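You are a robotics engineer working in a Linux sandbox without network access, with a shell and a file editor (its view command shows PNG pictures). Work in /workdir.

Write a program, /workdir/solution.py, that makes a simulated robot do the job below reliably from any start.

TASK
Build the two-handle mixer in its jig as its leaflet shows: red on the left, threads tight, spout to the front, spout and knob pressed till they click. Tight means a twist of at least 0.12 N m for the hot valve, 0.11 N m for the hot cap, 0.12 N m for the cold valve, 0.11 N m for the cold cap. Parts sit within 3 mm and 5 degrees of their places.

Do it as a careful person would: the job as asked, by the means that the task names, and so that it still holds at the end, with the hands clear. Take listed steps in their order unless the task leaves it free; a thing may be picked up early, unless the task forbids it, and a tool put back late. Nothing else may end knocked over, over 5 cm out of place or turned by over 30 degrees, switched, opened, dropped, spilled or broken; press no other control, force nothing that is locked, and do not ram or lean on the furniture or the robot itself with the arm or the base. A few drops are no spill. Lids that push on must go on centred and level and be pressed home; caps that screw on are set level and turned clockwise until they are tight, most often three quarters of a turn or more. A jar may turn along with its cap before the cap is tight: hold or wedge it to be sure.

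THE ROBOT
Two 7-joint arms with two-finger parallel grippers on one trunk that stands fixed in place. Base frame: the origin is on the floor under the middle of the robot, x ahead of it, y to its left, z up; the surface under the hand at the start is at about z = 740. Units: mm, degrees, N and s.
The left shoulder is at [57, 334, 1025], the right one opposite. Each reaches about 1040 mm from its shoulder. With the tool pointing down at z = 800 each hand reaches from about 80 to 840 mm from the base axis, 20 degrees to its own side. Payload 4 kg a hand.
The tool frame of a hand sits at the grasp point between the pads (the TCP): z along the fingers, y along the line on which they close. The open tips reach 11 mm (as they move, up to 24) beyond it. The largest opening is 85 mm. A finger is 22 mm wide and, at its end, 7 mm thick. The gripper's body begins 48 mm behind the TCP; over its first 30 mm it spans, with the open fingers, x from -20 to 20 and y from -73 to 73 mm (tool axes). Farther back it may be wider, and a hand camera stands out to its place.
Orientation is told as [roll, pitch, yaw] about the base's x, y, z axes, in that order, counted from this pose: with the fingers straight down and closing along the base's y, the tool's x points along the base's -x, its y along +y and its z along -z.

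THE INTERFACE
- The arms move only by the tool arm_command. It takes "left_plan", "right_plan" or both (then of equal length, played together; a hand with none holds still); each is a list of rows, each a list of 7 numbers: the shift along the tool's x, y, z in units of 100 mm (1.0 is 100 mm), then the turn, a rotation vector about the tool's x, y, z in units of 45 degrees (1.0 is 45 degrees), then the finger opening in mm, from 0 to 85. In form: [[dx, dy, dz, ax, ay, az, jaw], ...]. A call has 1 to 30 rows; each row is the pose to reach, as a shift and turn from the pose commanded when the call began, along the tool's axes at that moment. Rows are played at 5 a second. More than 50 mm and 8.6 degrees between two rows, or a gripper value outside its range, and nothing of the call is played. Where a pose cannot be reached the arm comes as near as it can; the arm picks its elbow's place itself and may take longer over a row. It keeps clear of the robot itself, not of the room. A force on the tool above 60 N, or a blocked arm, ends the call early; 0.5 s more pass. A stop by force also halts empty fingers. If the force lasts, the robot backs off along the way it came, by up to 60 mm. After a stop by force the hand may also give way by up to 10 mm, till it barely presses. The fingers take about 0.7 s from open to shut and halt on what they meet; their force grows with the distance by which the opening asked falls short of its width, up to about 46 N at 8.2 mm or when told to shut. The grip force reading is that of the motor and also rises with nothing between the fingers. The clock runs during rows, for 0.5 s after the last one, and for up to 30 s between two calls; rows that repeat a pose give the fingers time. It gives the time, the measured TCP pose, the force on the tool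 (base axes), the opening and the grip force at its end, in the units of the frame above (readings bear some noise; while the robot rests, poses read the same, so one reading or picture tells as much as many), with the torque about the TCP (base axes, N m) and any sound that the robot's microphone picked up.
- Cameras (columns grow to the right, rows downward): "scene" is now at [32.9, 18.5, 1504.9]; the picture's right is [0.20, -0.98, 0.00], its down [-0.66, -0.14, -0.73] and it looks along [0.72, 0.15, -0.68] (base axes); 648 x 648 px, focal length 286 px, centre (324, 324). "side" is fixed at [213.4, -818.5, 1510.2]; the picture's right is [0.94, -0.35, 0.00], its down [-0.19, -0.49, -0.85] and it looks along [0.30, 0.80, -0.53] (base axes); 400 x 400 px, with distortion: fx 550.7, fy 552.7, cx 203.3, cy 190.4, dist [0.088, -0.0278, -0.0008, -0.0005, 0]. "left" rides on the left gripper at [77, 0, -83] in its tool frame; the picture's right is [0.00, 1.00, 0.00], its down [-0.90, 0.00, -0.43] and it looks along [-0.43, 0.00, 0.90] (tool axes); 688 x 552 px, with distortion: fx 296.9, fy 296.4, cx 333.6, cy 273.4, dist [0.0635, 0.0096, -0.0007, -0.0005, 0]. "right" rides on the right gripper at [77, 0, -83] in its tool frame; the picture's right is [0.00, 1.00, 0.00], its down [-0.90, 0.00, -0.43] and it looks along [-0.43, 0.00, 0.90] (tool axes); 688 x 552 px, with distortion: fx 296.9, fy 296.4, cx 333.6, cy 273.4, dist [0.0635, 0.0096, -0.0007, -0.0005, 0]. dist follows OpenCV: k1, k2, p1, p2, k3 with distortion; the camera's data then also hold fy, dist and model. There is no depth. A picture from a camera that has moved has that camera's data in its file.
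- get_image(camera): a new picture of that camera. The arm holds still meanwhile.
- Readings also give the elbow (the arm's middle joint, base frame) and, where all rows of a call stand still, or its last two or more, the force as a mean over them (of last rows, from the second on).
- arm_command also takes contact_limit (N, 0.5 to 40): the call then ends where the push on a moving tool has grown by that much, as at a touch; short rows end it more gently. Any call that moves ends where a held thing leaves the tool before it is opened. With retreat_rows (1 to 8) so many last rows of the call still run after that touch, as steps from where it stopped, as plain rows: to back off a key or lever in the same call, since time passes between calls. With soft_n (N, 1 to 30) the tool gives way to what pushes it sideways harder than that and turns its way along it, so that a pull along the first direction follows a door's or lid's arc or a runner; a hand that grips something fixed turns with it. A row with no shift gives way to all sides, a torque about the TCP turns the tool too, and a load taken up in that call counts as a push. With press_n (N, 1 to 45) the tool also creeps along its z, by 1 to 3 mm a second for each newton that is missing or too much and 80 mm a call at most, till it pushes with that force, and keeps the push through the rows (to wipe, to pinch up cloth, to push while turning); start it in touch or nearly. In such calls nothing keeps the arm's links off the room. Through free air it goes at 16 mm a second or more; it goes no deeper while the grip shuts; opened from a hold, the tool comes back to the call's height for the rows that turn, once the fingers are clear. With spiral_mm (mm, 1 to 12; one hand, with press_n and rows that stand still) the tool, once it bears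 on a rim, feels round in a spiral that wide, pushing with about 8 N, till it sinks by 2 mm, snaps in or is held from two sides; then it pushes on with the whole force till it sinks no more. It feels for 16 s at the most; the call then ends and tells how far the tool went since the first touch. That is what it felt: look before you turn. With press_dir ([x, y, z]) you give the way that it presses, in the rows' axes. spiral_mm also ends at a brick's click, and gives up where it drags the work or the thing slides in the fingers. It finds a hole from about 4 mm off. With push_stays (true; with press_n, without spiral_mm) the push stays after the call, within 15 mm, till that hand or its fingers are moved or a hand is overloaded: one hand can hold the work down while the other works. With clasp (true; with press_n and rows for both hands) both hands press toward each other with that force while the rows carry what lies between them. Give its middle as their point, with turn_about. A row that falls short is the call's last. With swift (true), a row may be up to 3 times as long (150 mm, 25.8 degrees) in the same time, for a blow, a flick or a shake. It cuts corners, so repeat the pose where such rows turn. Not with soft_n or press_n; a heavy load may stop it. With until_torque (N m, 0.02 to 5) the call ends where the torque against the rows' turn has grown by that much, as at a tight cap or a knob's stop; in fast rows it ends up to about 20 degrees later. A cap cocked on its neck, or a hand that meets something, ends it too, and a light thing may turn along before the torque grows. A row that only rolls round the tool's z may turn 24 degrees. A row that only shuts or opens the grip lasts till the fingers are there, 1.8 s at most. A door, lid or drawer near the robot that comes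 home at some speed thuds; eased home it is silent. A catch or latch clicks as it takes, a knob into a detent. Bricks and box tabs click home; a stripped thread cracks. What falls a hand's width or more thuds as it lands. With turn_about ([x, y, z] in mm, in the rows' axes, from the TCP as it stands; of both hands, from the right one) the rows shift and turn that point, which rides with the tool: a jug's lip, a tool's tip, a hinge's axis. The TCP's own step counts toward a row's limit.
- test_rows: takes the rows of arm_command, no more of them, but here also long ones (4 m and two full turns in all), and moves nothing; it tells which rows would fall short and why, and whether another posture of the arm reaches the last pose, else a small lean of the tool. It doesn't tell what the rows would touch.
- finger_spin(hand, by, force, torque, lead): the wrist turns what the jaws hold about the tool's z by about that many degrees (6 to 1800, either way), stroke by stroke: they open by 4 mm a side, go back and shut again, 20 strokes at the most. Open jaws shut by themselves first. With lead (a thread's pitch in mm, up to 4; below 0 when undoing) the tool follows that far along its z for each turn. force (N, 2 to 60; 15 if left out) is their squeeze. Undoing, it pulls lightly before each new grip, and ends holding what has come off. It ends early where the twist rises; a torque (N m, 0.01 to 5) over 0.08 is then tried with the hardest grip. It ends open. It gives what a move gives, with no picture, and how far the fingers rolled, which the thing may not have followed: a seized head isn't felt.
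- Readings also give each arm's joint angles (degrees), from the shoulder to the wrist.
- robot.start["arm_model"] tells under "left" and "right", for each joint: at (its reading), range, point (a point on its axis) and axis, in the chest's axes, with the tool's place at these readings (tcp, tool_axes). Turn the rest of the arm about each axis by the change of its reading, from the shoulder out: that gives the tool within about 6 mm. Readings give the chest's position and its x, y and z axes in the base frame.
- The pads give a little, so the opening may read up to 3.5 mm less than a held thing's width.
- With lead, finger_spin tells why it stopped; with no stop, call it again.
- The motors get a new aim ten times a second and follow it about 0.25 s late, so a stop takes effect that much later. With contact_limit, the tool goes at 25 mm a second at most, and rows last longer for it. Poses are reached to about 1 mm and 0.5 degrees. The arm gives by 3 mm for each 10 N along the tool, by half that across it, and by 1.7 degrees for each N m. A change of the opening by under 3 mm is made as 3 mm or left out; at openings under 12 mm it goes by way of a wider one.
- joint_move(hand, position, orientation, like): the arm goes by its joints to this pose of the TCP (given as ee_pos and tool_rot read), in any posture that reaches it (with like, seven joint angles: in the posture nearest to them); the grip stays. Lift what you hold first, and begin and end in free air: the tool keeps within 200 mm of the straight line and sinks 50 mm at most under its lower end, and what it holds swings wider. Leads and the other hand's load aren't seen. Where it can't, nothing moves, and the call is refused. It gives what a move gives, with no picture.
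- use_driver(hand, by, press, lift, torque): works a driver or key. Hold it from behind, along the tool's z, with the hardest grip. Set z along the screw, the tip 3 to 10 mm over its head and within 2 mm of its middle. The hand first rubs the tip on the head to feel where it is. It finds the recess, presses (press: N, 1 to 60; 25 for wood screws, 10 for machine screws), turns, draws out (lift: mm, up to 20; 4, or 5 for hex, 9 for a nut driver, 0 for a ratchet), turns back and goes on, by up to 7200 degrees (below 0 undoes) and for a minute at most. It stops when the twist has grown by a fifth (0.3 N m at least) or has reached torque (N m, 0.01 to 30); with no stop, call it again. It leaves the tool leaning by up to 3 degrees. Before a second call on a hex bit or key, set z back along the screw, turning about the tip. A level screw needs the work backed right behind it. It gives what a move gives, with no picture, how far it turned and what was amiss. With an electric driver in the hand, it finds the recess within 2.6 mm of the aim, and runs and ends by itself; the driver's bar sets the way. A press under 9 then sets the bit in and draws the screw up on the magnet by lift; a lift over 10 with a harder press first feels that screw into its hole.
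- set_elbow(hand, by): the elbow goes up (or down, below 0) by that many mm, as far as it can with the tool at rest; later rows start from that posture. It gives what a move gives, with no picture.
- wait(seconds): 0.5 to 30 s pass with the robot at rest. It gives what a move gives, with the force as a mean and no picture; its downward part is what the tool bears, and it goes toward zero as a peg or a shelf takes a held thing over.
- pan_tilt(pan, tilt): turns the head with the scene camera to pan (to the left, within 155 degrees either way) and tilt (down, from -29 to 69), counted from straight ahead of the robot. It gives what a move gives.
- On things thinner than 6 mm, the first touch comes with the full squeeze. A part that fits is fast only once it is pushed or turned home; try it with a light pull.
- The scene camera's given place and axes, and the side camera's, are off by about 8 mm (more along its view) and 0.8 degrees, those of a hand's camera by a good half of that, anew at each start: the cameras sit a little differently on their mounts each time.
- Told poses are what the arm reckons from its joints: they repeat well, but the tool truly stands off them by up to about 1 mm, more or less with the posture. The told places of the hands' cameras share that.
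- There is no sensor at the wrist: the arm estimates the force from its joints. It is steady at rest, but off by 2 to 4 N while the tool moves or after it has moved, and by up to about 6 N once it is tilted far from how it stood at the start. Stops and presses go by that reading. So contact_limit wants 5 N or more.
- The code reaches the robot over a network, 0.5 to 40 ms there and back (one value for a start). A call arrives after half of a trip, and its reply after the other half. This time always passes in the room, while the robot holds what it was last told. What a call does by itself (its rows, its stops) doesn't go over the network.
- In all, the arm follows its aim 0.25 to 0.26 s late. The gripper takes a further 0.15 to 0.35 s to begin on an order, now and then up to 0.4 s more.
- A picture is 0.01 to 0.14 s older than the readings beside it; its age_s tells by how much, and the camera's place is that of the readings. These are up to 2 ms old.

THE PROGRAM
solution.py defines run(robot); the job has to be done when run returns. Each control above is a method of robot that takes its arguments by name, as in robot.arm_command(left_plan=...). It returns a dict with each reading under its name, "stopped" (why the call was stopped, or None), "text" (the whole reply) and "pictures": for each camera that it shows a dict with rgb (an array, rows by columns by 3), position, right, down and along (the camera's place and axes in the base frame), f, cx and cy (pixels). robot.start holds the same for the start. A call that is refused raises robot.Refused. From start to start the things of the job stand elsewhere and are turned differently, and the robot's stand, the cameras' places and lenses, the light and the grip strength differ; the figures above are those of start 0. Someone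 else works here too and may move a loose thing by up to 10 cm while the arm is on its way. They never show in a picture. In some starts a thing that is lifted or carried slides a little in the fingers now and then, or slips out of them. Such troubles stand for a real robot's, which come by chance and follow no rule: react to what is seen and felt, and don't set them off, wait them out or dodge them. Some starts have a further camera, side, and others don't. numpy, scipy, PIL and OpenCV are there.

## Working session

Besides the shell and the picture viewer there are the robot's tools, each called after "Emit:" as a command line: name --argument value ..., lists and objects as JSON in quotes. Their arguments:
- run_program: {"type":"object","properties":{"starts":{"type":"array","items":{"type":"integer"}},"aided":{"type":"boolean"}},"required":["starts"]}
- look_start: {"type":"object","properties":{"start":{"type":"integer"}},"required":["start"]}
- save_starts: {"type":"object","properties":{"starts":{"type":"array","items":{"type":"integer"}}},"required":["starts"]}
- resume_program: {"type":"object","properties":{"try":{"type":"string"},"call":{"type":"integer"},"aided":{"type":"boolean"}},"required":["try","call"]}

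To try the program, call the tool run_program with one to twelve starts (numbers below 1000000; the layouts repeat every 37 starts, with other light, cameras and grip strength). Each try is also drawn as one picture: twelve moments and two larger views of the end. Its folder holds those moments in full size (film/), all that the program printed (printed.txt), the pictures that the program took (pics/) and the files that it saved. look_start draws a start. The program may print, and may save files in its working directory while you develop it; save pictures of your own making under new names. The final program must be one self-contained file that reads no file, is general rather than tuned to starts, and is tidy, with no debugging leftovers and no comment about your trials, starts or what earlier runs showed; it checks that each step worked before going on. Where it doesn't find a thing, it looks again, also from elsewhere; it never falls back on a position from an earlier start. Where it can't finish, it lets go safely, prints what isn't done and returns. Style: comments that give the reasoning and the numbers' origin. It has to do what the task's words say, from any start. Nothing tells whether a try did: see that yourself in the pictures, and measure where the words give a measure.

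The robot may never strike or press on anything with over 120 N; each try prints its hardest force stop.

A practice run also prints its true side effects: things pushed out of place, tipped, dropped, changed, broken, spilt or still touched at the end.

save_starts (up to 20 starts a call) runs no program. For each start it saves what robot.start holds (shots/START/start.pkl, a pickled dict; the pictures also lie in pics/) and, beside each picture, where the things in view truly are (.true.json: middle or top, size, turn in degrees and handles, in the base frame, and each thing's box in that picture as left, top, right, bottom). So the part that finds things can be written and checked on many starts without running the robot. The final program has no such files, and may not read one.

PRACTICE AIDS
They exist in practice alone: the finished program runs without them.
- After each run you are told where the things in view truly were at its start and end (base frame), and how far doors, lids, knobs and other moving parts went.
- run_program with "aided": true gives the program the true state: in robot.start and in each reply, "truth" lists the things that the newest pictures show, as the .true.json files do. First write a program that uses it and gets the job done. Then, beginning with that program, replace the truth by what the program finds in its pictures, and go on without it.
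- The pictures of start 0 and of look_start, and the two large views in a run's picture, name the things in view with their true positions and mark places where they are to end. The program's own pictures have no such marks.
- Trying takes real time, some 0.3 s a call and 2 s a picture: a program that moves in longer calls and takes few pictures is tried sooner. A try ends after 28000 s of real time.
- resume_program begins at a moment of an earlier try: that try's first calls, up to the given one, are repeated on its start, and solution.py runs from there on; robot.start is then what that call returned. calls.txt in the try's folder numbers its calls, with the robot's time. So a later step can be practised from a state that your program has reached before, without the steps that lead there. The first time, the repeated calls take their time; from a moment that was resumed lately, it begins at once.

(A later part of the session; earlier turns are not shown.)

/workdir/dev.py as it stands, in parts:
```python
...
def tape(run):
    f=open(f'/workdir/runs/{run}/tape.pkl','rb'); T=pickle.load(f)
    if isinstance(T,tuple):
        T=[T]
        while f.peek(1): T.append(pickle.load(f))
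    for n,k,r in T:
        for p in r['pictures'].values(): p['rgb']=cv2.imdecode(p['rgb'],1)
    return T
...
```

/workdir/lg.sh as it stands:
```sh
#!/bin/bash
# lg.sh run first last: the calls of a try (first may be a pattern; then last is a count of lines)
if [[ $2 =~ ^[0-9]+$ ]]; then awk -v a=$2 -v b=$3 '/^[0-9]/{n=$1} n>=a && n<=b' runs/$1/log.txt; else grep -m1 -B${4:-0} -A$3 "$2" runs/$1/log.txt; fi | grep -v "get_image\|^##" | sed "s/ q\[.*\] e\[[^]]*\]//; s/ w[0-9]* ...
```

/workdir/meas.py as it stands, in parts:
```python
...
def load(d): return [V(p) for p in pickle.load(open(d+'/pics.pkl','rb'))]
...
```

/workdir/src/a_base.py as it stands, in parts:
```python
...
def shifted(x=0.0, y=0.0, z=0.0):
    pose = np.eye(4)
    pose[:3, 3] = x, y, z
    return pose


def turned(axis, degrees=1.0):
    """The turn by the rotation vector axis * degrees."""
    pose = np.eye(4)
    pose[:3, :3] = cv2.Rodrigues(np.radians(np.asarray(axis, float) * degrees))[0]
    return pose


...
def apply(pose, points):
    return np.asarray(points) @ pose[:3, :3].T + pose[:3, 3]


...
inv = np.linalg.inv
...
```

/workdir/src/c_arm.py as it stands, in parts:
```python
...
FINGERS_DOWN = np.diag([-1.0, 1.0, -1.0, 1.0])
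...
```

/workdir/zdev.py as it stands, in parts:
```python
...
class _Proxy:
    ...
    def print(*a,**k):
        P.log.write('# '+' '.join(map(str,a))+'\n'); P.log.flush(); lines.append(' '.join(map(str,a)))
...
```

View /workdir/runs/038_start21/film.png

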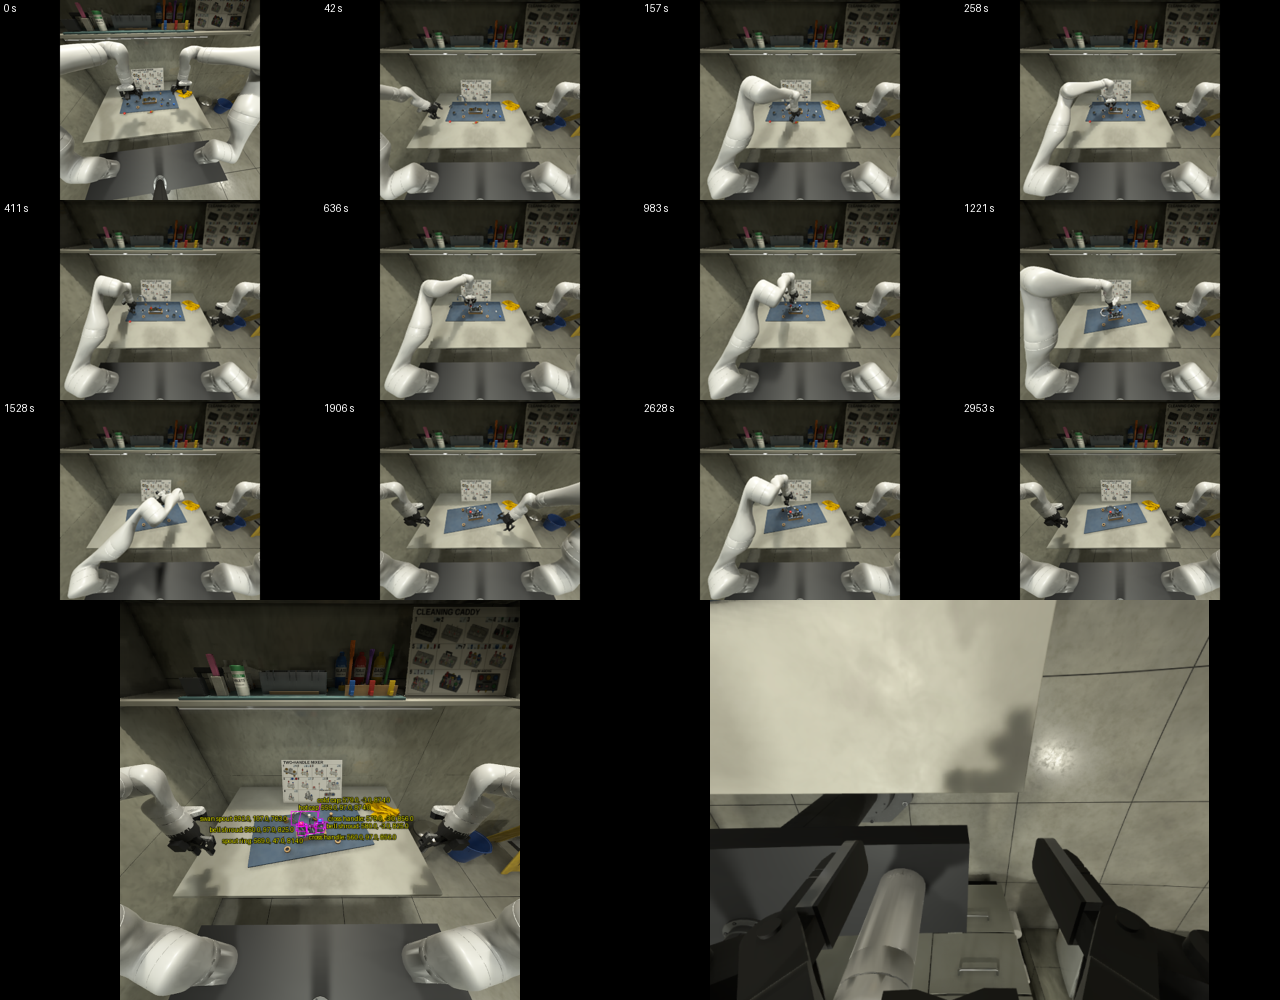

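```bash
cd /workdir; ./lg.sh 038_start21 "plan spout" 75 3
```

```text
487 L c25 [758.3,287.3,961.1] [16.7,-19.1,-100.3] F[0.9,1.5,-0.4] T-0.05 g85.3 
# plan spout True left 4.0 [790.4 236.4 831.6] 4 lean 30 30
489 L c15 [763.7,190.8,889.7] [4.2,29.2,-163.1] F[0.6,0.0,0.4] T0.03 g31.6 
# before 0.65 [-0.1 -0.1 -0.3]
491 L c1 [772.6,190.9,873.3] [3.7,29.4,-163.4] F[1.1,0.5,-1.8] T-0.01 g31.6 
492 L c3 feel [782.8,192.9,853.3] [3.7,29.3,-163.4] F[1.5,1.2,-0.8] T0.02 g31.6 
493 L c1 [782.9,192.9,853.7] [3.7,29.4,-163.3] F[1.4,2.1,-0.6] T-0.02 g18.0 
494 L c3 [783.4,193.0,888.0] [3.9,29.4,-163.2] F[2.2,0.4,-2.9] T0.11 g18.0 
495 L c5 [649.2,199.8,889.1] [3.7,30.2,-162.8] F[12.9,6.8,-5.0] T0.14 g18.0 
496 L c16 [638.8,35.9,950.1] [-0.5,29.1,-120.9] F[0.8,0.8,-2.7] T0.02 g18.0 
498 L c1 [646.0,42.1,946.9] [0.1,30.0,-120.1] F[1.0,0.9,-2.6] T0.09 g18.0 
499 L c4 feel [645.9,43.0,912.0] [0.0,30.1,-120.1] F[1.4,0.6,-2.9] T0.3 g18.0 
# lower -2.3
500 L c1 [646.0,42.8,911.8] [0.2,30.0,-120.1] F[1.5,1.6,-0.3] T0.16 g17.3 
501 L c1 [646.0,42.8,911.7] [0.1,30.0,-119.6] F[1.4,1.3,-0.3] T0.16 g21.1 
502 L c1 [646.0,42.8,911.8] [0.1,30.0,-119.6] F[1.4,1.4,-0.3] T0.17 g25.2 
503 L c1 [646.0,42.9,911.8] [0.1,30.0,-119.6] F[1.4,1.4,-0.3] T0.17 g32.0 
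504 L c3 [635.6,25.4,947.0] [0.2,30.1,-119.6] F[1.4,1.9,-0.6] T0.14 g32.0 
505 L c25 [564.5,52.9,1023.8] [-16.8,-19.3,68.3] F[0.6,0.3,-1.8] T0.03 g85.3 
507 L c21 [620.1,79.4,1037.8] [0.0,0.2,-159.6] F[0.0,1.0,-0.2] T0.07 g85.3 
# measure spout 1.2 0.09 off [-38. -18.8] yaw -154.4 [649.1 49.9]
509 L c12 [618.0,79.6,1037.2] [-0.1,-0.1,110.0] F[-0.4,0.4,-0.5] T0.04 g85.3 
511 L c19 [584.7,94.2,1031.6] [14.8,0.0,-114.5] F[-0.1,1.3,0.6] T-0.02 g85.3 
# measure spout -0.6 0.1 off [-41.3 -8.7] yaw -166.6 [650.3 49.8]
# spout: the spout isn't on its seat
513 L c1 [585.0,94.3,1031.5] [14.8,0.1,-114.6] F[-0.1,1.2,0.6] T-0.02 g85.3 
514 L c5 [575.6,98.8,1070.5] [14.8,0.1,-114.6] F[0.8,0.1,0.2] T-0.06 g85.3 
515 L c30 [502.9,4.6,911.2] [-12.7,-35.7,41.5] F[0.8,1.0,-0.5] T0.02 g85.3 
516 L c3 [496.0,-4.6,895.5] [4.3,-39.8,14.9] F[0.6,1.6,-0.8] T-0.03 g85.3 
518 L c11 [609.0,41.2,940.1] [-0.1,0.2,62.0] F[1.1,0.9,-0.7] T0.03 g85.3 
520 L c30 [593.3,115.3,923.6] [3.8,-23.0,-87.8] F[0.1,0.7,-1.2] T-0.02 g85.3 
521 L c2 [593.1,119.4,921.6] [-2.6,-24.9,-72.2] F[0.8,0.7,-0.7] T-0.02 g85.3 
523 L c30 [479.5,35.0,921.8] [-21.0,-5.9,87.2] F[1.0,1.6,-0.8] T0.02 g85.3 
524 L c4 [464.5,23.4,922.7] [-16.7,-18.8,62.0] F[0.0,0.7,-1.3] T-0.05 g85.3 
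526 L c26 [540.3,49.4,940.0] [0.1,-0.1,-120.9] F[0.9,0.8,-1.1] T0.06 g85.3 
528 L c13 [662.0,27.4,933.8] [0.0,14.8,152.8] F[1.4,1.4,-2.1] T-0.07 g85.3 
530 L c11 [678.6,124.4,895.5] [39.9,-3.1,-163.4] F[0.7,0.7,-1.6] T0.03 g85.3 
532 L c16 [633.8,152.9,908.2] [0.1,0.0,117.1] F[0.7,0.6,-0.5] T0.06 g85.3 
534 L c17 [633.5,153.9,908.6] [0.2,-0.2,-107.3] F[0.6,0.1,-0.8] T0.01 g85.3 
# spout: the spout isn't where it was
536 L c1 [633.6,153.9,908.7] [0.2,-0.2,-107.5] F[0.7,0.1,-1.0] T0.02 g85.3 
537 L c4 [633.5,153.6,948.3] [0.2,-0.2,-107.5] F[0.7,0.5,-1.5] T-0.05 g85.3 
538 L c26 [565.1,64.6,933.4] [-15.0,-0.1,61.9] F[0.3,0.1,-2.3] T-0.02 g85.3 
540 L c5 [495.5,-4.7,895.5] [-28.2,-29.4,69.2] F[1.3,-0.1,-1.9] T0.14 g85.3 
542 L c30 [569.4,133.3,895.5] [24.3,-22.7,-115.7] F[0.4,0.4,-1.0] T0.0 g85.3 
543 L c6 [583.9,160.5,895.8] [-4.1,-39.7,-71.7] F[0.4,-0.2,-1.7] T-0.14 g85.3 
545 L c30 [545.4,62.1,934.5] [-1.3,4.5,85.7] F[1.0,0.7,-0.3] T0.1 g85.3 
546 L c4 [540.3,50.2,940.3] [-0.2,0.2,59.3] F[-0.3,1.8,0.3] T0.0 g85.3 
548 L c30 [527.8,123.3,923.1] [4.0,-23.1,-90.4] F[1.1,1.3,-1.4] T0.02 g85.3 
549 L c2 [527.8,129.3,922.5] [-2.5,-25.0,-74.9] F[0.5,0.9,-0.8] T0.01 g85.3 
551 L c17 [340.2,430.2,990.7] [-0.2,-0.1,179.8] F[1.2,1.1,-0.9] T-0.02 g85.3 
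552 R c14 [661.7,-18.6,932.9] [-14.8,0.2,117.8] F[1.0,0.3,0.8] T0.04 g85.3 
554 R c5 [678.5,-114.0,894.6] [-28.4,-29.4,125.4] F[1.5,-0.1,0.5] T0.01 g85.3 
556 R c13 [340.0,-430.0,990.3] [0.0,-0.3,179.9] F[0.3,0.6,1.1] T0.13 g85.3 
# unwind right
```

```bash
cd /workdir; cat t63.py; cat t44.py; python t63.py 038_start21 "swan spout" 480 512; python t63.py 038_start21 "spout ring" 470 512; ./lg.sh 038_start21 "rod: the part" 6 14
```

```text
from dev import *
run=sys.argv[1]; name=sys.argv[2]; a,b=int(sys.argv[3]),int(sys.argv[4])
f=open(f'runs/{run}/tape.pkl','rb'); n=0; last=None
while f.peek(1) and n<=b:
    nm,kw,r=pickle.load(f)
    if n>=a and nm=='get_image':
        for t in r.get('truth',[]):
            if name in t['name']: print(n,{k:v for k,v in t.items() if k not in('box','name','size','handles')})
    n+=1
from dev import *
run=sys.argv[1]; T,arms,V=tapeviews(run); V={v.n:v for v in V}
ns=[int(a) for a in sys.argv[2:]]
sheet([label(half(full(V[n]),0.75),n) for n in ns],W=1560)
484 {'centre': [790.0, 236.0, 834.0], 'yaw': -179.0, 'tilt': 3, 'foot_top_z': [747.0, 920.0]}
486 {'centre': [790.0, 236.0, 834.0], 'yaw': -179.0, 'tilt': 3, 'foot_top_z': [747.0, 920.0]}
488 {'centre': [790.0, 236.0, 834.0], 'yaw': -179.0, 'tilt': 3, 'foot_top_z': [747.0, 920.0]}
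490 {'centre': [790.0, 236.0, 834.0], 'yaw': -179.0, 'tilt': 3, 'foot_top_z': [747.0, 920.0]}
497 {'centre': [621.0, 88.0, 915.0], 'yaw': -137.0, 'tilt': 11, 'foot_top_z': [824.0, 1006.0]}
506 {'centre': [636.0, 155.0, 769.0], 'yaw': -131.0, 'tilt': 77, 'foot_top_z': [722.0, 816.0]}
508 {'centre': [636.0, 155.0, 769.0], 'yaw': -131.0, 'tilt': 77, 'foot_top_z': [722.0, 816.0]}
510 {'centre': [636.0, 155.0, 769.0], 'yaw': -131.0, 'tilt': 77, 'foot_top_z': [722.0, 816.0]}
512 {'centre': [636.0, 155.0, 769.0], 'yaw': -131.0, 'tilt': 77, 'foot_top_z': [722.0, 816.0]}
476 {'centre': [651.0, 49.0, 879.0], 'yaw': -50.0, 'tilt': 0, 'foot_top_z': [871.0, 888.0]}
484 {'centre': [650.0, 50.0, 814.0], 'yaw': -48.0, 'tilt': 0, 'foot_top_z': [806.0, 822.0]}
486 {'centre': [650.0, 50.0, 814.0], 'yaw': -48.0, 'tilt': 0, 'foot_top_z': [806.0, 822.0]}
488 {'centre': [650.0, 50.0, 814.0], 'yaw': -48.0, 'tilt': 0, 'foot_top_z': [806.0, 822.0]}
490 {'centre': [650.0, 50.0, 814.0], 'yaw': -48.0, 'tilt': 0, 'foot_top_z': [806.0, 822.0]}
497 {'centre': [569.0, 47.0, 814.0], 'yaw': -38.0, 'tilt': 0, 'foot_top_z': [806.0, 822.0]}
506 {'centre': [569.0, 46.0, 814.0], 'yaw': -38.0, 'tilt': 0, 'foot_top_z': [806.0, 822.0]}
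508 {'centre': [569.0, 46.0, 814.0], 'yaw': -38.0, 'tilt': 0, 'foot_top_z': [806.0, 822.0]}
510 {'centre': [569.0, 46.0, 814.0], 'yaw': -38.0, 'tilt': 0, 'foot_top_z': [806.0, 822.0]}
512 {'centre': [569.0, 46.0, 814.0], 'yaw': -38.0, 'tilt': 0, 'foot_top_z': [806.0, 822.0]}
373 R c16 [762.0,-108.6,885.4] [0.1,14.9,-162.0] F[0.1,0.8,-0.4] T0.01 g85.3 
375 R c14 [751.3,-80.8,880.3] [16.5,-18.9,-74.7] F[-0.1,1.0,1.0] T-0.07 g85.3 
# plan rod True right 1.6 [ 781.8 -100.6 796.4] 1 lean 16 15
377 R c14 [767.1,-106.3,887.7] [0.0,15.8,-155.1] F[0.7,0.4,-0.7] T0.04 g20.1 
# before 0.6 [-0.1 0.1 -0. ]
379 R c1 [771.7,-104.6,870.8] [0.0,15.9,-155.0] F[1.4,0.1,0.7] T-0.2 g20.1 
380 R c3 feel [777.8,-102.9,848.9] [0.0,15.8,-155.0] F[1.4,1.8,0.2] T0.01 g20.1 
381 R c1 [776.9,-102.9,848.9] [0.0,15.8,-155.0] F[1.1,0.5,0.3] T0.03 g9.5 
382 R c3 [777.2,-102.4,883.6] [-0.1,15.8,-155.0] F[0.6,-0.7,-0.6] T0.04 g9.5 
383 R c5 [648.2,-133.8,884.6] [0.0,16.0,-155.0] F[1.9,1.0,0.8] T-0.05 g9.5 
384 R c14 [648.1,-133.6,956.5] [0.0,15.8,-155.0] F[1.2,0.0,0.0] T0.07 g0.0 ['row 3 : the held thing left the tool
# rod: the part slipped out of the fingers
385 R c1 [648.2,-133.5,956.6] [0.0,15.8,-155.0] F[1.4,0.3,0.2] T0.04 g13.9 
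386 R c5 [638.3,-137.9,995.6] [-0.1,15.8,-155.0] F[1.2,0.0,-0.4] T0.06 g13.9 
387 R c22 [604.1,-247.6,894.9] [4.0,-40.0,62.5] F[1.9,0.4,-0.8] T0.06 g85.3 
389 R c11 [647.8,-133.7,940.7] [0.2,0.1,109.0] F[0.6,-0.4,0.0] T0.1 g85.3 
```

```bash
cd /workdir; cat src/f_plan.py
```

```text
# ------------------------------------------------------------------------------------------
# Choosing how to take a part. The pads always close across its axis; the hand may come in along
# that axis or at a slant to it. A slant brings far places within reach, and it stands a lying
# part up: the hand leans one way to take it and the other way to set it down.
# ------------------------------------------------------------------------------------------
class Grip(NamedTuple):
    narrow: float        # the part's width between the pads, from
    wide: float          # to
    low: float           # the stretch of its axis that the pads may cover, from
    high: float          # to
    slant: float = 180   # the most that the hand may slant from that axis
    play: float = 10     # how much wider the fingers open
    cost: float = 0
    centred: float = 20  # at a smaller slant the part is held in the middle of the pads' width


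VALVE_GRIP = Grip(22, 25.4, 14, 30, play=8)  # across the flats, or the corners if it lies
HANDLE_GRIP = Grip(30, 41, 4, 12, slant=15, play=7)  # between its arms
CAP_GRIP = Grip(24, 24, 2, 12)
GRIPS = {
    "hot valve": [VALVE_GRIP],
    "cold valve": [VALVE_GRIP],
    "shroud": [Grip(38.5, 41.5, 17, 31)],
    "handle": [HANDLE_GRIP],
    "hot cap": [CAP_GRIP],
    "cold cap": [CAP_GRIP],
    "rod": [Grip(10, 10, 80, 86, slant=75), Grip(5, 5, 55, 69, play=14, cost=0.5)],
    "knob": [Grip(15, 15, 3, 15)],
    "ring": [Grip(42, 42, 4, 14, play=8)],
    "spout": [Grip(18, 18, 60, 80, play=14), Grip(18, 18, 85, 105, play=14)],
}
SLANTS = [0, 5, -5, 15, -15, *range(10, 181, 10), *range(-170, 0, 10)]
APPROACH, LIFT = 40.0, 35.0  # LIFT frees a part from the deepest holder


@cache
def grasps(grip, slant):
    """Tool poses in a part's frame that close along its y axis, with their costs, best first.
    A grasp is good if the grip's stretch lies 4 mm or more inside the pads' edges."""
    line, tip = np.linspace(grip.low * Z, grip.high * Z, 9), tip_reach(grip.narrow)
    found = []
    for depth, aside in itertools.product(np.arange(1, 14, 1.5), (0, -3, 3, -6, 6, -8, 8)):
        tool = (shifted(*line[4]) @ turned(Y, slant) @ FINGERS_DOWN
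                @ shifted(aside, 0, depth - tip))
        x, _, z = apply(inv(tool), line).T
        hold = np.clip(np.minimum(PAD_HALF_WIDTH - abs(x), tip - z) / 4, 0, 1).mean()
        if hold > 0.35 and abs(slant) <= grip.slant and not (aside and abs(slant) < grip.centred):
            found.append((grip.cost + 3 * (1 - hold) + abs(aside) / 30, tool))
    return sorted(found, key=lambda pair: pair[0])


@cache
def gripping_hand(grip):
    """The open hand and the shut pads, whose tips reach farthest."""
    return np.vstack([hand_boxes(grip.wide + grip.play), hand_boxes(grip.narrow)[:1]])


def gripping_frames(part):
    """The part's frame, turned about its axis to each way in which the pads can close on it."""
    if part.kind == "handle":
        return spun(part.pose, range(45, 360, 90))
    if "valve" in part.kind and tilt(part.pose) < 45:
        return spun(part.pose, range(30, 360, 60))
    level = heading(part.pose[2, :3])  # at this turn the y axis is level
    return spun(part.pose, level + np.arange(0, 360, 10))


@cache
def pinches(kind):
    """Places where the pads could close on a part, usual or not: pairs of opposite points of its
    surface, as their middle, their direction and their distance."""
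    shape, found = SHAPES[kind], []
    total = np.cumsum(shape.areas)
    for k in np.searchsorted(total, np.linspace(0, total[-1], 122)[1:-1]):
        point, normal = shape.points[k], shape.normals[k]
        deep = (point - shape.points) @ normal
        aside = np.linalg.norm(shape.points - point + deep[:, None] * normal, axis=1)
        width = deep[(aside < 2.5) & (shape.normals @ normal < -0.9) & (deep < 45)].max(initial=0)
        if width > 4:
            found.append((point - width / 2 * normal, normal, round(width)))
    return found


def way_out(scene, part):
    """The shift that frees a part with the least rubbing: straight up, unless it has fallen under
    something."""
    if tilt(part.pose) < 30:
        return LIFT * Z
    nearest, cloud = cKDTree(scene.obstacles(part)), part.cloud
    ways = [Z] + [apply(turned(Z, side) @ turned(Y, slope), Z)
                  for slope in (40, 75) for side in range(0, 360, 30)]

    def rubbing(way):
        points = np.vstack([cloud + k * way for k in range(5, 61, 5)])
        return (nearest.query(points, distance_upper_bound=3)[0] < 3).sum() - 10 * way[2]

    return LIFT * min(ways, key=rubbing)


def strain(arm, tool, rise):
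    """How awkward the pose is, with the moves straight up and straight back from it."""
    lean = angle(tool[:3, 2], -Z)
    if lean > 92:
        return np.inf
    effort = max(map(arm.effort, (tool, raised(tool, rise), backed_off(tool, APPROACH))))
    return effort + (lean / 50) ** 2 + abs(tool[1, 3] - arm.shoulder[1]) / 1000


def crowding(scene, points, tool, grip, rise):
    """A cost that grows as the hand, open or shut, comes near the floor or the points, at this
    pose or on the way straight up from it."""
    boxes = gripping_hand(grip)
    floor, room = floor_clearance(scene, tool, boxes), AMPLE
    for height in np.arange(0, rise, 25):
        if floor > 0.8 and room > 1:
            room = min(room, hand_clearance(raised(tool, height), boxes, points))
    return 1 / floor + 4 / room + scene.staleness(tool) if floor > 0.8 and room > 1 else np.inf


def spares(part, tool, grip):
    """Whether the hand comes in and shuts without touching the part anywhere but in the grip."""
    cloud, wide_open = part.cloud, hand_boxes(grip.wide + grip.play)
    checks = [(0, hand_boxes(grip.wide + 2), 0.3), (0, wide_open, 1), (20, wide_open, 1),
              (0, wide_open[4:], 8), (APPROACH, wide_open[4:], 8)]
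    return all(hand_clearance(backed_off(tool, back), boxes, cloud) > least
               for back, boxes, least in checks)


class Berths:
    """Places where a part may be set down: frames with their z axis along the part's, each with
    a cost. rise is how far above them the way down begins. With front, it matters where the
    part's x axis ends up."""

    def __init__(self, frames, costs, rise, front=None):
        self.frames, self.rise, self.front = frames, rise, front
        self.costs = np.broadcast_to(costs, len(frames))

    def misfit(self, pose):
        return 0 if self.front is None else (angle(pose[:3, 0], self.front) / 40) ** 2

    def ranked(self, arm, grasp):
        """The reachable frames with their costs, cheapest first. The camera should look down on
        the work, since it guides the last millimetres."""
        found = []
        for frame, cost in zip(self.frames, self.costs):
            tool = frame @ grasp
            cost += strain(arm, tool, self.rise)
            if cost < np.inf:
                glance = angle(apply(tool, CAMERA_IN_TOOL) - tool[:3, 3], Z)
                found.append((cost + max(glance - 55, 0) / 30, frame))
        return sorted(found, key=lambda pair: pair[0])


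def usable(ranked, extra_cost, slack):
    """The ranked frames with their extra cost added, but for those that can't be near the best."""
    found, best = [], np.inf
    for cost, frame in ranked:
        if cost < best + slack:
            cost += extra_cost(frame)
            best = min(best, cost)
            found += [(cost, frame)] * bool(cost < np.inf)
    return found


class Plan(NamedTuple):
    cost: float
    arm: Arm
    grip: Grip
    grasp: np.ndarray  # the tool in either of the next two frames
    take: np.ndarray
    put: np.ndarray


def plan_move(arms, scene, part, berths):
    """The easiest way for one of the arms to bring the part to one of the berths, or None."""
    points = scene.obstacles(part)
    here = points[np.linalg.norm(points - part.centre, axis=1) < 300]
    there = points[cKDTree([frame[:3, 3] for frame in berths.frames]).query(points)[0] < 300]
    frames, options = gripping_frames(part), []
    for arm, grip, slant in itertools.product(arms, GRIPS[part.kind], SLANTS):
        for _, grasp in grasps(grip, slant)[:1]:
            takes = sorted(((strain(arm, frame @ grasp, LIFT)
                             + angle(frame[:3, :3] @ grasp[:3, 0], arm.pose[:3, 0]) / 400, frame)
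                            for frame in frames), key=lambda pair: pair[0])
            puts = takes[0][0] < np.inf and berths.ranked(arm, grasp)
            if puts:
                options.append((takes[0][0] + puts[0][0], arm, grip, slant, takes, puts))
    # Clearances take long to reckon, so the search ends with the first few good plans.
    plans, slack = [], 3 * (berths.front is not None)
    for bound, arm, grip, slant, takes, puts in sorted(options, key=lambda option: option[0]):
        found = []
        for grasp_cost, grasp in grasps(grip, slant):
            if len(found) == 3 or any(bound + grasp_cost + 0.5 > plan.cost for plan in plans):
                break

            def taking(frame):
                cost = crowding(scene, here, frame @ grasp, grip, LIFT)
                return cost if cost < np.inf and spares(part, frame @ grasp, grip) else np.inf

            good_takes = usable(takes, taking, slack)
            good_puts = good_takes and usable(
                puts, lambda frame: crowding(scene, there, frame @ grasp, grip, berths.rise), slack)
            pairs = [Plan(grasp_cost + take_cost + put_cost
                          + berths.misfit(put @ inv(take) @ part.pose), arm, grip, grasp, take, put)
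                     for take_cost, take in good_takes for put_cost, put in good_puts]
            found += sorted(pairs, key=lambda plan: plan.cost)[:1]
        plans += sorted(found, key=lambda plan: plan.cost)[:1]
        if len(plans) == 5:
            break
    return min(plans, key=lambda plan: plan.cost, default=None)


def plan_fetch(arms, scene, part, spots, skew):
    """The easiest way to bring a part out of an awkward place to one of the spots, just as it
    lies and by any pinch, or None. The pads may close askew by some degrees and swing it round."""
    points, cloud = scene.obstacles(part), part.cloud
    here = points[np.linalg.norm(points - part.centre, axis=1) < 350]
    options, middle = [], cloud.mean(0)
    for point, across, width in pinches(part.kind):
        point, across = apply(part.pose, point), part.pose[:3, :3] @ across
        slope = np.degrees(np.arcsin(np.clip(across[2], -1, 1)))
        slope *= abs(slope) > 15  # friction makes up for that much
        grip = Grip(width, width + 1 + abs(skew) // 3, -2, 2, centred=0)
        lacking = max(scene.floor(point) + 4.7 - point[2], 0)  # the very tips nip a thin part
        cost = abs(slope) / 40 + np.linalg.norm(point - middle) / 30 + lacking
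        for flip, slant in itertools.product((1, -1), (*range(-32, 33, 8), 45, -45, 60, -60)):
            frame = (shifted(*point + lacking * Z) @ turned(Z, heading(flip * across) - 90 + skew)
                     @ turned(X, flip * slope))
            tool = frame @ grasps(grip, slant)[0][1]
            options += [(cost + strain(arm, tool, LIFT), arm, grip, slant, frame) for arm in arms]
    axis = part.pose[:3, 2] * np.copysign(1, part.pose[2, 2])
    tip = min(angle(axis, Z), 40) * (part.kind == "handle")  # so that it falls flat
    lie = turned(unit(np.cross(axis, Z)), tip) @ shifted(*-part.centre)
    lie = raised(lie, -apply(lie, cloud)[:, 2].min())
    carries = [frame @ lie for spot in spots for frame in spun(shifted(*spot), range(0, 360, 30))]
    plans = []
    for cost, arm, grip, slant, frame in sorted(options, key=lambda option: option[0]):
        if cost == np.inf or len(plans) == 12:
            break
        clear = (pair for pair in grasps(grip, slant)
                 if floor_clearance(scene, frame @ pair[1], gripping_hand(grip)) > 0.8)
        for grasp_cost, grasp in itertools.islice(clear, 0, 7, 3):
            tool = frame @ grasp
            take_cost = cost + grasp_cost + crowding(scene, here, tool, grip, LIFT)
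            if take_cost < np.inf and spares(part, tool, grip):
                ranked = sorted(((strain(arm, carry @ tool, LIFT), carry) for carry in carries),
                                key=lambda pair: pair[0])
                puts = usable(
                    ranked, lambda carry: crowding(scene, points, carry @ tool, grip, LIFT), 0)
                plans += [Plan(take_cost + put_cost, arm, grip, grasp, frame, carry @ frame)
                          for put_cost, carry in puts[-1:]]
                break
    return min(plans, key=lambda plan: plan.cost, default=None)
```

```bash
cd /workdir; cat src/d_scene.py
```

```text
# ------------------------------------------------------------------------------------------
# What stands where, and how near the hand may come to it.
# ------------------------------------------------------------------------------------------
AMPLE = 15.0  # a clearance beyond this is no better
HIGHEST_WAY = 1030.0  # keeps the wrist under the shelf, which hangs at z = 1390


def find_board(view):
    """The work frame from the head's picture, to about 15 mm, or None. The board is the one
    large thing on the table that is bluer than the grey room (blue to red: 1.45 times)."""
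    cell = 5.0
    ratio = (view.rgb[..., 2] + 3.0) / (view.rgb[..., 0] + 3.0)
    blue = np.pad((ratio > 1.25 * np.median(ratio))[1:-1, 1:-1], 1)  # nothing beyond the border
    grid = np.stack(np.meshgrid(np.arange(200, 1150, cell), np.arange(-800, 800, cell), [0.0],
                                indexing="ij"), -1)[:, :, 0]
    size = ((BOARD_HIGH - BOARD_LOW) / cell).astype(int)
    best, work = 0.7, None  # the parts on it hide up to a fifth of it
    for yaw in range(-30, 31):
        plane = shifted(z=TABLE_TOP + BOARD_THICKNESS) @ turned(Z, yaw)
        votes = view.sample(blue, view.project(apply(plane, grid))).astype(float)
        share = ndimage.gaussian_filter(ndimage.uniform_filter(votes, size, mode="constant"), 2)
        if share.max() > best:
            middle = grid[np.unravel_index(share.argmax(), share.shape)]
            best, work = share.max(), plane @ shifted(*middle[:2] - (BOARD_LOW + BOARD_HIGH) / 2)
    return work


class Scene:
    def __init__(self, work):
        self.work = work
        self.loose = []  # in the base frame
        # Till the tall spout is found, it is taken to point every way from its stand.
        self.keep_out = [Thing("spout", work @ shifted(*SPOUT_STAND) @ turned(Z, turn))
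                         for turn in range(0, 360, 45)]
        # In the work frame, so that they go along if the board slides:
        self.board = Thing("board", np.eye(4), BOARD)
        self.fixtures = {name: Thing(name, np.eye(4), shape) for name, shape in FIXTURES.items()}
        self.mounted = {}
        # What has failed in the present step: parts that a closer look didn't bear out, and poses
        # of the hand.
        self.mirages, self.tried = [], []

    def placed(self, *things):
        return [thing.at(self.work @ thing.pose) for thing in things]

    @property
    def fixed(self):
        return self.placed(*self.fixtures.values(), *self.mounted.values())

    def things(self, but=None):
        return [thing for thing in self.fixed + self.loose if not but or thing.tag is not but.tag]

    def obstacles(self, but=None):
        if any(thing.kind == "spout" for thing in self.loose):
            self.keep_out = []
        clouds = [thing.cloud for thing in self.things(but) + self.keep_out]
        return np.vstack(clouds + [apply(self.work, LEAFLET)])

    def staleness(self, tool):
        """A cost on poses like those that have failed, so that a new attempt differs."""
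        return sum(1.5 * np.exp(-(np.abs((tool - old) @ [*CAMERA_IN_TOOL, 1]).max() / 30) ** 2)
                   for old in self.tried)

    def floor(self, points, margin=0.0):
        """The height of the board or of the table under the points."""
        xy = apply(inv(self.work), points)[..., :2]
        on_board = ((xy > BOARD_LOW - margin) & (xy < BOARD_HIGH + margin)).all(-1)
        return self.work[2, 3] - BOARD_THICKNESS * ~on_board


CORNERS = np.array(list(itertools.product((0, 1), repeat=3)))


def box_corners(boxes):
    return boxes[:, CORNERS, (0, 1, 2)].reshape(-1, 3)


def hand_clearance(tool, boxes, points):
    """The least distance from the hand to the points, up to AMPLE."""
    local = tool[:3, :3].T @ points.T - (tool[:3, 3] @ tool[:3, :3])[:, None]
    local[1] = np.abs(local[1])
    least = AMPLE
    for low, high in boxes:
        near = local[:, (local[2] > low[2] - least) & (local[2] < high[2] + least)
                     & (local[0] > low[0] - least) & (local[0] < high[0] + least)]
        outside = np.maximum(low[:, None] - near, near - high[:, None]).clip(0)
        least = np.sqrt((outside * outside).sum(0).min(initial=least ** 2))
    return least


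def floor_clearance(scene, tool, boxes):
    corners = apply(tool, box_corners(both_halves(boxes)))
    return (corners[:, 2] - scene.floor(corners, margin=8)).min()


def room_gauge(scene, opening, load):
    """A function that tells how much room the hand and its load have at a pose. The floor counts
    half, to pass over small parts that have been moved. load: in the tool's frame."""
    points = scene.obstacles()
    boxes, nearest = hand_boxes(opening), cKDTree(points)

    def room(tool):
        least = min(hand_clearance(tool, boxes, points), floor_clearance(scene, tool, boxes) / 2)
        if load:
            cloud = apply(tool, load.cloud)
            least = min(least, (cloud[:, 2].min() - scene.work[2, 3]) / 2,
                        nearest.query(cloud, distance_upper_bound=AMPLE)[0].min())
        return least

    return room


def route(arm, scene, goal, load, margin):
    """Stops on the lowest way up, across and down to the goal that has this much room, or None."""
    # Fingers may take the whole way to open or shut, and their tips reach farther when shut.
    openings = [arm.gap] if load or abs(arm.jaw - arm.gap) < 3 else [arm.gap, arm.jaw]
    start, rooms = arm.aim, [room_gauge(scene, opening, load) for opening in openings]
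    ends = np.array([apply(end, [CAMERA_IN_TOOL, Z]) for end in (start, goal)])
    at_ends = np.array([(room(start), room(goal)) for room in rooms])

    def clear(tool):
        """Near its ends, the way needs only about as much room as they have themselves."""
        away = np.abs(apply(tool, [CAMERA_IN_TOOL, Z]) - ends).max((1, 2))
        needs = np.minimum((at_ends - 3 + away / 10).min(1), margin)
        return all(room(tool) > need for room, need in zip(rooms, needs))

    def passable(*legs):
        return all(clear(arm.within_reach(pose)) for leg in legs for pose in arm.way(*leg, 12))

    def out_from(end):
        """The end itself, or a pose farther back if the hand is under something there."""
        outs = (backed_off(end, back) for back in (0, 40, 80))
        return next((out for out in outs if passable((out, raised(out, 100)), (end, out))), end)

    first, last = out_from(start), out_from(goal)
    for height in np.arange(min(first[2, 3], last[2, 3], HIGHEST_WAY - 1), HIGHEST_WAY, 15):
        up, over = (arm.within_reach(raised(end, max(height - end[2, 3], 0)))
                    for end in (first, last))
        if passable((up, over), (first, up), (over, last)):
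            return [start, first, up, over, last, goal]
    return None


def travel(arm, scene, goal, load=None):
    """Go to the goal, 12 mm clear of everything or, where it is narrow, 4 mm."""
    stops = route(arm, scene, goal, load, 12) or route(arm, scene, goal, load, 4)
    if not stops:
        raise Trouble(f"no clear way for the {arm.name} hand")
    arm.sweep([pose for a, b in itertools.pairwise(stops) if np.abs(a - b).max() > 1e-6
               for pose in arm.way(a, b, 30 if load else ROW_SHIFT)])


def viewpoints(arms, scene, point, distance, count, subject=None):
    """Up to count poses of one arm that aim at the point from well different directions.
    The camera sees the tool's axis from 50 mm beyond the TCP on, between the open fingers."""
    points, boxes = scene.obstacles(), hand_boxes(OPEN)
    screens = scene.things(subject) if subject else []
    options = []
    for arm in arms:
        back = unit((arm.shoulder - point) * [1, 1, 0])
        for lean, around in [(0, 0), (15, 0)] + list(itertools.product((25, 40), (-50, 0, 50))):
            tip = lean * np.cross(Z, apply(turned(Z, around), back))
            for roll in range(-135, 136, 45):
                aimed = tool_pose(point, heading(-back) + roll, tip)
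                for farther in (0, 40, 80, 120) if subject else (0,):
                    tool = backed_off(aimed, distance + farther)
                    cost = arm.effort(tool) + lean / 40 + np.linalg.norm(point - arm.shoulder) / 100
                    if (cost < np.inf and hand_clearance(tool, boxes, points) >= AMPLE
                            and floor_clearance(scene, tool, boxes) > AMPLE):
                        eye = apply(tool, CAMERA_IN_TOOL)
                        cost += farther / 50 + scene.staleness(tool)
                        if subject:
                            cost += 8 * screened(subject.sample, eye, screens).mean()
                        options.append((cost, arm, tool, unit(eye - point)))
                        break
    chosen = []
    while options and len(chosen) < count:
        chosen.append(min(options, key=lambda option: option[0] + sum(
            3 * np.exp(-(angle(option[3], other[3]) / 30) ** 2) for other in chosen)))
        options = [option for option in options
                   if option[1] is chosen[0][1] and option is not chosen[-1]]
    return [(arm, tool) for _, arm, tool, _ in chosen]


def calibrate(arm, scene, views):
    """Fit the camera's place on the hand, and the board's place on the table, to the fixtures
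    in the views. Returns how well the ports fit in the end."""
    work = scene.work
    board = apply(work, np.mgrid[-80:160:10, -300:300:10, :1].reshape(3, -1).T)
    arm.board_colour = np.median(np.vstack(
        [view.sample(view.rgb, view.project(board[view.shows(board)])) for view in views]), 0)
    spread = np.array([3, 3, 6, 0.5, 0.5, 0.5, 20, 20, 2])

    def frame(x):
        return work @ shifted(*x[6:8]) @ turned(Z, x[8])

    def mount(x):
        return shifted(*x[:3]) @ turned(x[3:6])

    def to_camera(x, view):
        return inv(view.told @ mount(x)) @ frame(x)

    def update(x):
        arm.mount, scene.work = mount(x), frame(x)
        return scene.work

    def misses(x):
        return np.r_[x / spread, np.ravel([view.pixels(apply(to_camera(x, view), point)) - seen
                                           for view, point, seen in sightings]) / 2]

    # The small round fixtures, each sought by itself, bring the fit near; all edges finish it.
    x = np.zeros(len(spread))
    for reach in (40, 14):
        sightings = []
        for view, mark in itertools.product(views, scene.fixed[:6]):
            if view.shows(mark.centre, 20):
                (score,), (pose,) = slide(mark.shape, mark.pose[None], [view], reach)
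                if score > 0.2:
                    sightings.append((view, mark.shape.centre, view.project(mark.at(pose).centre)))
        x = least_squares(misses, x, loss="soft_l1", x_scale=spread).x
        update(x)
    solve(scene.fixtures.values(), views, to_camera, x, spread, (4, 3, 3, 2, 1.5, 1.5), update,
          scene.fixed + scene.keep_out)
    arm.mount_doubt = 2.0
    return min(agreement(port, views, scene.fixed) for port in scene.fixed[:2])


def track(scene, views, load=()):
    """Refit the work frame: the board is loose, and the arm's reckoning errs with its posture."""
    work = scene.work
    centred = [thing for thing in scene.mounted.values() if thing.kind.endswith(("valve", "cap"))]

    def frame(x):
        return work @ shifted(*x[:2]) @ turned(Z, x[2])

    x = solve([*scene.fixtures.values(), *centred], views,
              lambda x, view: inv(view.camera) @ frame(x), np.zeros(3), (1, 1, 0.05),
              (5, 3, 2, 1.5), frame, scene.things() + list(load))
    scene.work = frame(x)
```

```bash
cd /workdir; cat > t71.py <<'E'
# slide of held parts: truth at the grip against truth in the next picture, in the tool's frame
from dev import *
import re
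def pose(r,h):
    a,b,c=r[h+'_tool_rot']; return shifted(*r[h+'_ee_pos'])@turned(Z,c)@turned(Y,b)@turned(X,a)@FINGERS_DOWN
for run in sys.argv[1:]:
    f=open(f'runs/{run}/tape.pkl','rb'); T=[]
    while f.peek(1):
        n,k,r=pickle.load(f); r['pictures']=None; T.append((n,k,r))
    L=open(f'runs/{run}/log.txt').read().split('\n'); out=[]; last=0; plan=None
    for l in L:
        if l[:1].isdigit(): last=int(l.split()[0])
        if l.startswith('# plan'): plan=re.match(r'# plan (.*) (True|False) (\w+) \S+ \[(.*?)\]',l)
        if l.startswith('#   before') and plan[2]=='True':
            h=plan[3]; c=np.array(plan[4].split(),float)
            tr=T[last][2].get('truth') or []
            if not tr: continue
            t=min(tr,key=lambda t:np.linalg.norm(t['centre']-c))
            if np.linalg.norm(t['centre']-c)>8: continue
            g=next(i for i in range(last,len(T)) if T[i][0]=='arm_command' and T[i][1].get(h+'_plan',[[1]*7])[-1][6]==0)
            p=next((i for i in range(g,len(T)) if T[i][0]=='get_image'),None)
            if T[p][2][h+'_finger_gap']>45 or T[p][2][h+'_finger_gap']<2: out.append(f'{plan[1]} LOST'); continue
            A,B=pose(T[g][2],h),pose(T[p][2],h); want=apply(B@inv(A),t['centre'])
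            c=[u for u in T[p][2]['truth'] if u['name']==t['name']]
            if not c: out.append(f'{plan[1]} unseen'); continue
            u=min(c,key=lambda u:np.linalg.norm(u['centre']-want)); d=u['centre']-want
            if np.linalg.norm(d)>2.8 or u.get('tilt',0) not in range(0,4): out.append(f"{plan[1]}@{p} {np.round(d).astype(int).tolist()} tilt {u.get('tilt')}")
    print(run,' | '.join(out),flush=True)
E
python t71.py $(cd runs; ls -d 036_* 038_*); ls runs/*/tape.pkl | wc -l
```

```text
32Traceback (most recent call last):
  File "/workdir/t71.py", line 22, in <module>
    if T[p][2][h+'_finger_gap']>45 or T[p][2][h+'_finger_gap']<2: out.append(f'{plan[1]} LOST'); continue
       ~~~~~~~^^^^^^^^^^^^^^^^^
KeyError: 'left_finger_gap'
```

```bash
cd /workdir; python t44.py 038_start21 490 497 506
```

```text
(no output)
```

View /workdir/v/a.png

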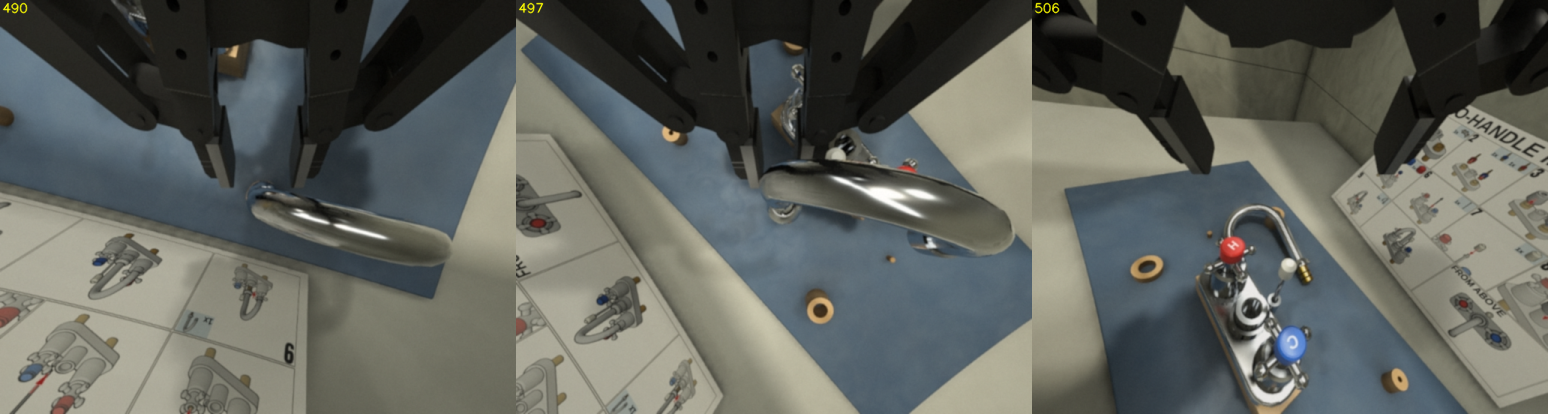

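```bash
cd /workdir; python - <<'E'
s=open('t71.py').read()
s=s.replace("n,k,r=pickle.load(f); r['pictures']=None; T.append((n,k,r))","n,k,r=pickle.load(f); r['pictures']=None; T.append((n,k,dict(T[-1][2] if T else {},**r)))")
open('t71.py','w').write(s)
E
python t71.py $(cd runs; ls -d 036_* 038_*)
```

```text
036_start25 hot handle@226 [-2, 1, 2] tilt 10 | knob@520 [-1, 0, 2] tilt 5
036_start26 
036_start27 hot handle@217 [-1, 1, 1] tilt 5 | ring LOST | ring LOST | spout@547 [297, 591, -194] tilt 93
036_start28 hot valve@62 [5, -5, 0] tilt 1 | cold cap@343 [0, 2, 2] tilt 0 | knob LOST | knob@443 [0, 0, 1] tilt 10 | spout LOST
036_start29 cold valve@148 [0, 0, -3] tilt 0
036_start30 
036_start31 
036_start33 hot shroud LOST | cold shroud@229 [0, 0, -4] tilt 1 | spout@542 [0, -1, -5] tilt 1
036_start34 
038_start15 hot valve@64 [0, 3, -1] tilt 0 | cold handle@284 [0, 0, 1] tilt 4Traceback (most recent call last):
  File "/workdir/t71.py", line 22, in <module>
    if T[p][2][h+'_finger_gap']>45 or T[p][2][h+'_finger_gap']<2: out.append(f'{plan[1]} LOST'); continue
       ~^^^
TypeError: list indices must be integers or slices, not NoneType
```

```bash
cd /workdir; sed -i "s/            if T\[p\]\[2\]\[h+'_finger_gap'\]>45/            if p is None: continue\n&/" t71.py; python t71.py $(cd runs; ls -d 038_* | tail -8); for r in 036_start27 036_start28 036_start33; do grep -E "^# (DROP|[a-z ]+: |plan .*False|Stopped|Traceback|touch|unwind)" runs/$r/log.txt | cut -c1-120; done
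```

```text
038_start21 rod LOST | spout@497 [8, 16, -18] tilt 11 | spout LOST | spout LOST | spout LOST | spout LOST
038_start3 cold handle@256 [-1, 0, 2] tilt 6
038_start34 cold shroud LOST | cold handle@279 [0, -1, 1] tilt 5
038_start35 
038_start36 hot handle@224 [0, 0, 0] tilt 4
038_start6 hot valve@79 [3, -4, -1] tilt 1 | cold shroud@208 [0, -1, -3] tilt 0 | hot handle@230 [0, -1, 2] tilt 4 | cold cap@328 [0, 3, 0] tilt 1
038_start66 cold handle@300 [-2, 1, 1] tilt 6
038_start70 
# hot handle: askew, forced
# cold handle: askew, forced
# ring: the part slipped out of the fingers
# ring: the part slipped out of the fingers
# spout: the part slipped out of the fingers
# unwind left
# cold handle: askew, forced
# knob: the part slipped out of the fingers
# spout: the part slipped out of the fingers
# unwind left
# hot valve: a call was refused: it found no way there; nothing moved
# hot valve: the left arm stopped: out of reach
# unwind left
# hot shroud: the part slipped out of the fingers
# cold handle: askew, forced
# hot cap: the hot cap has been moved
```

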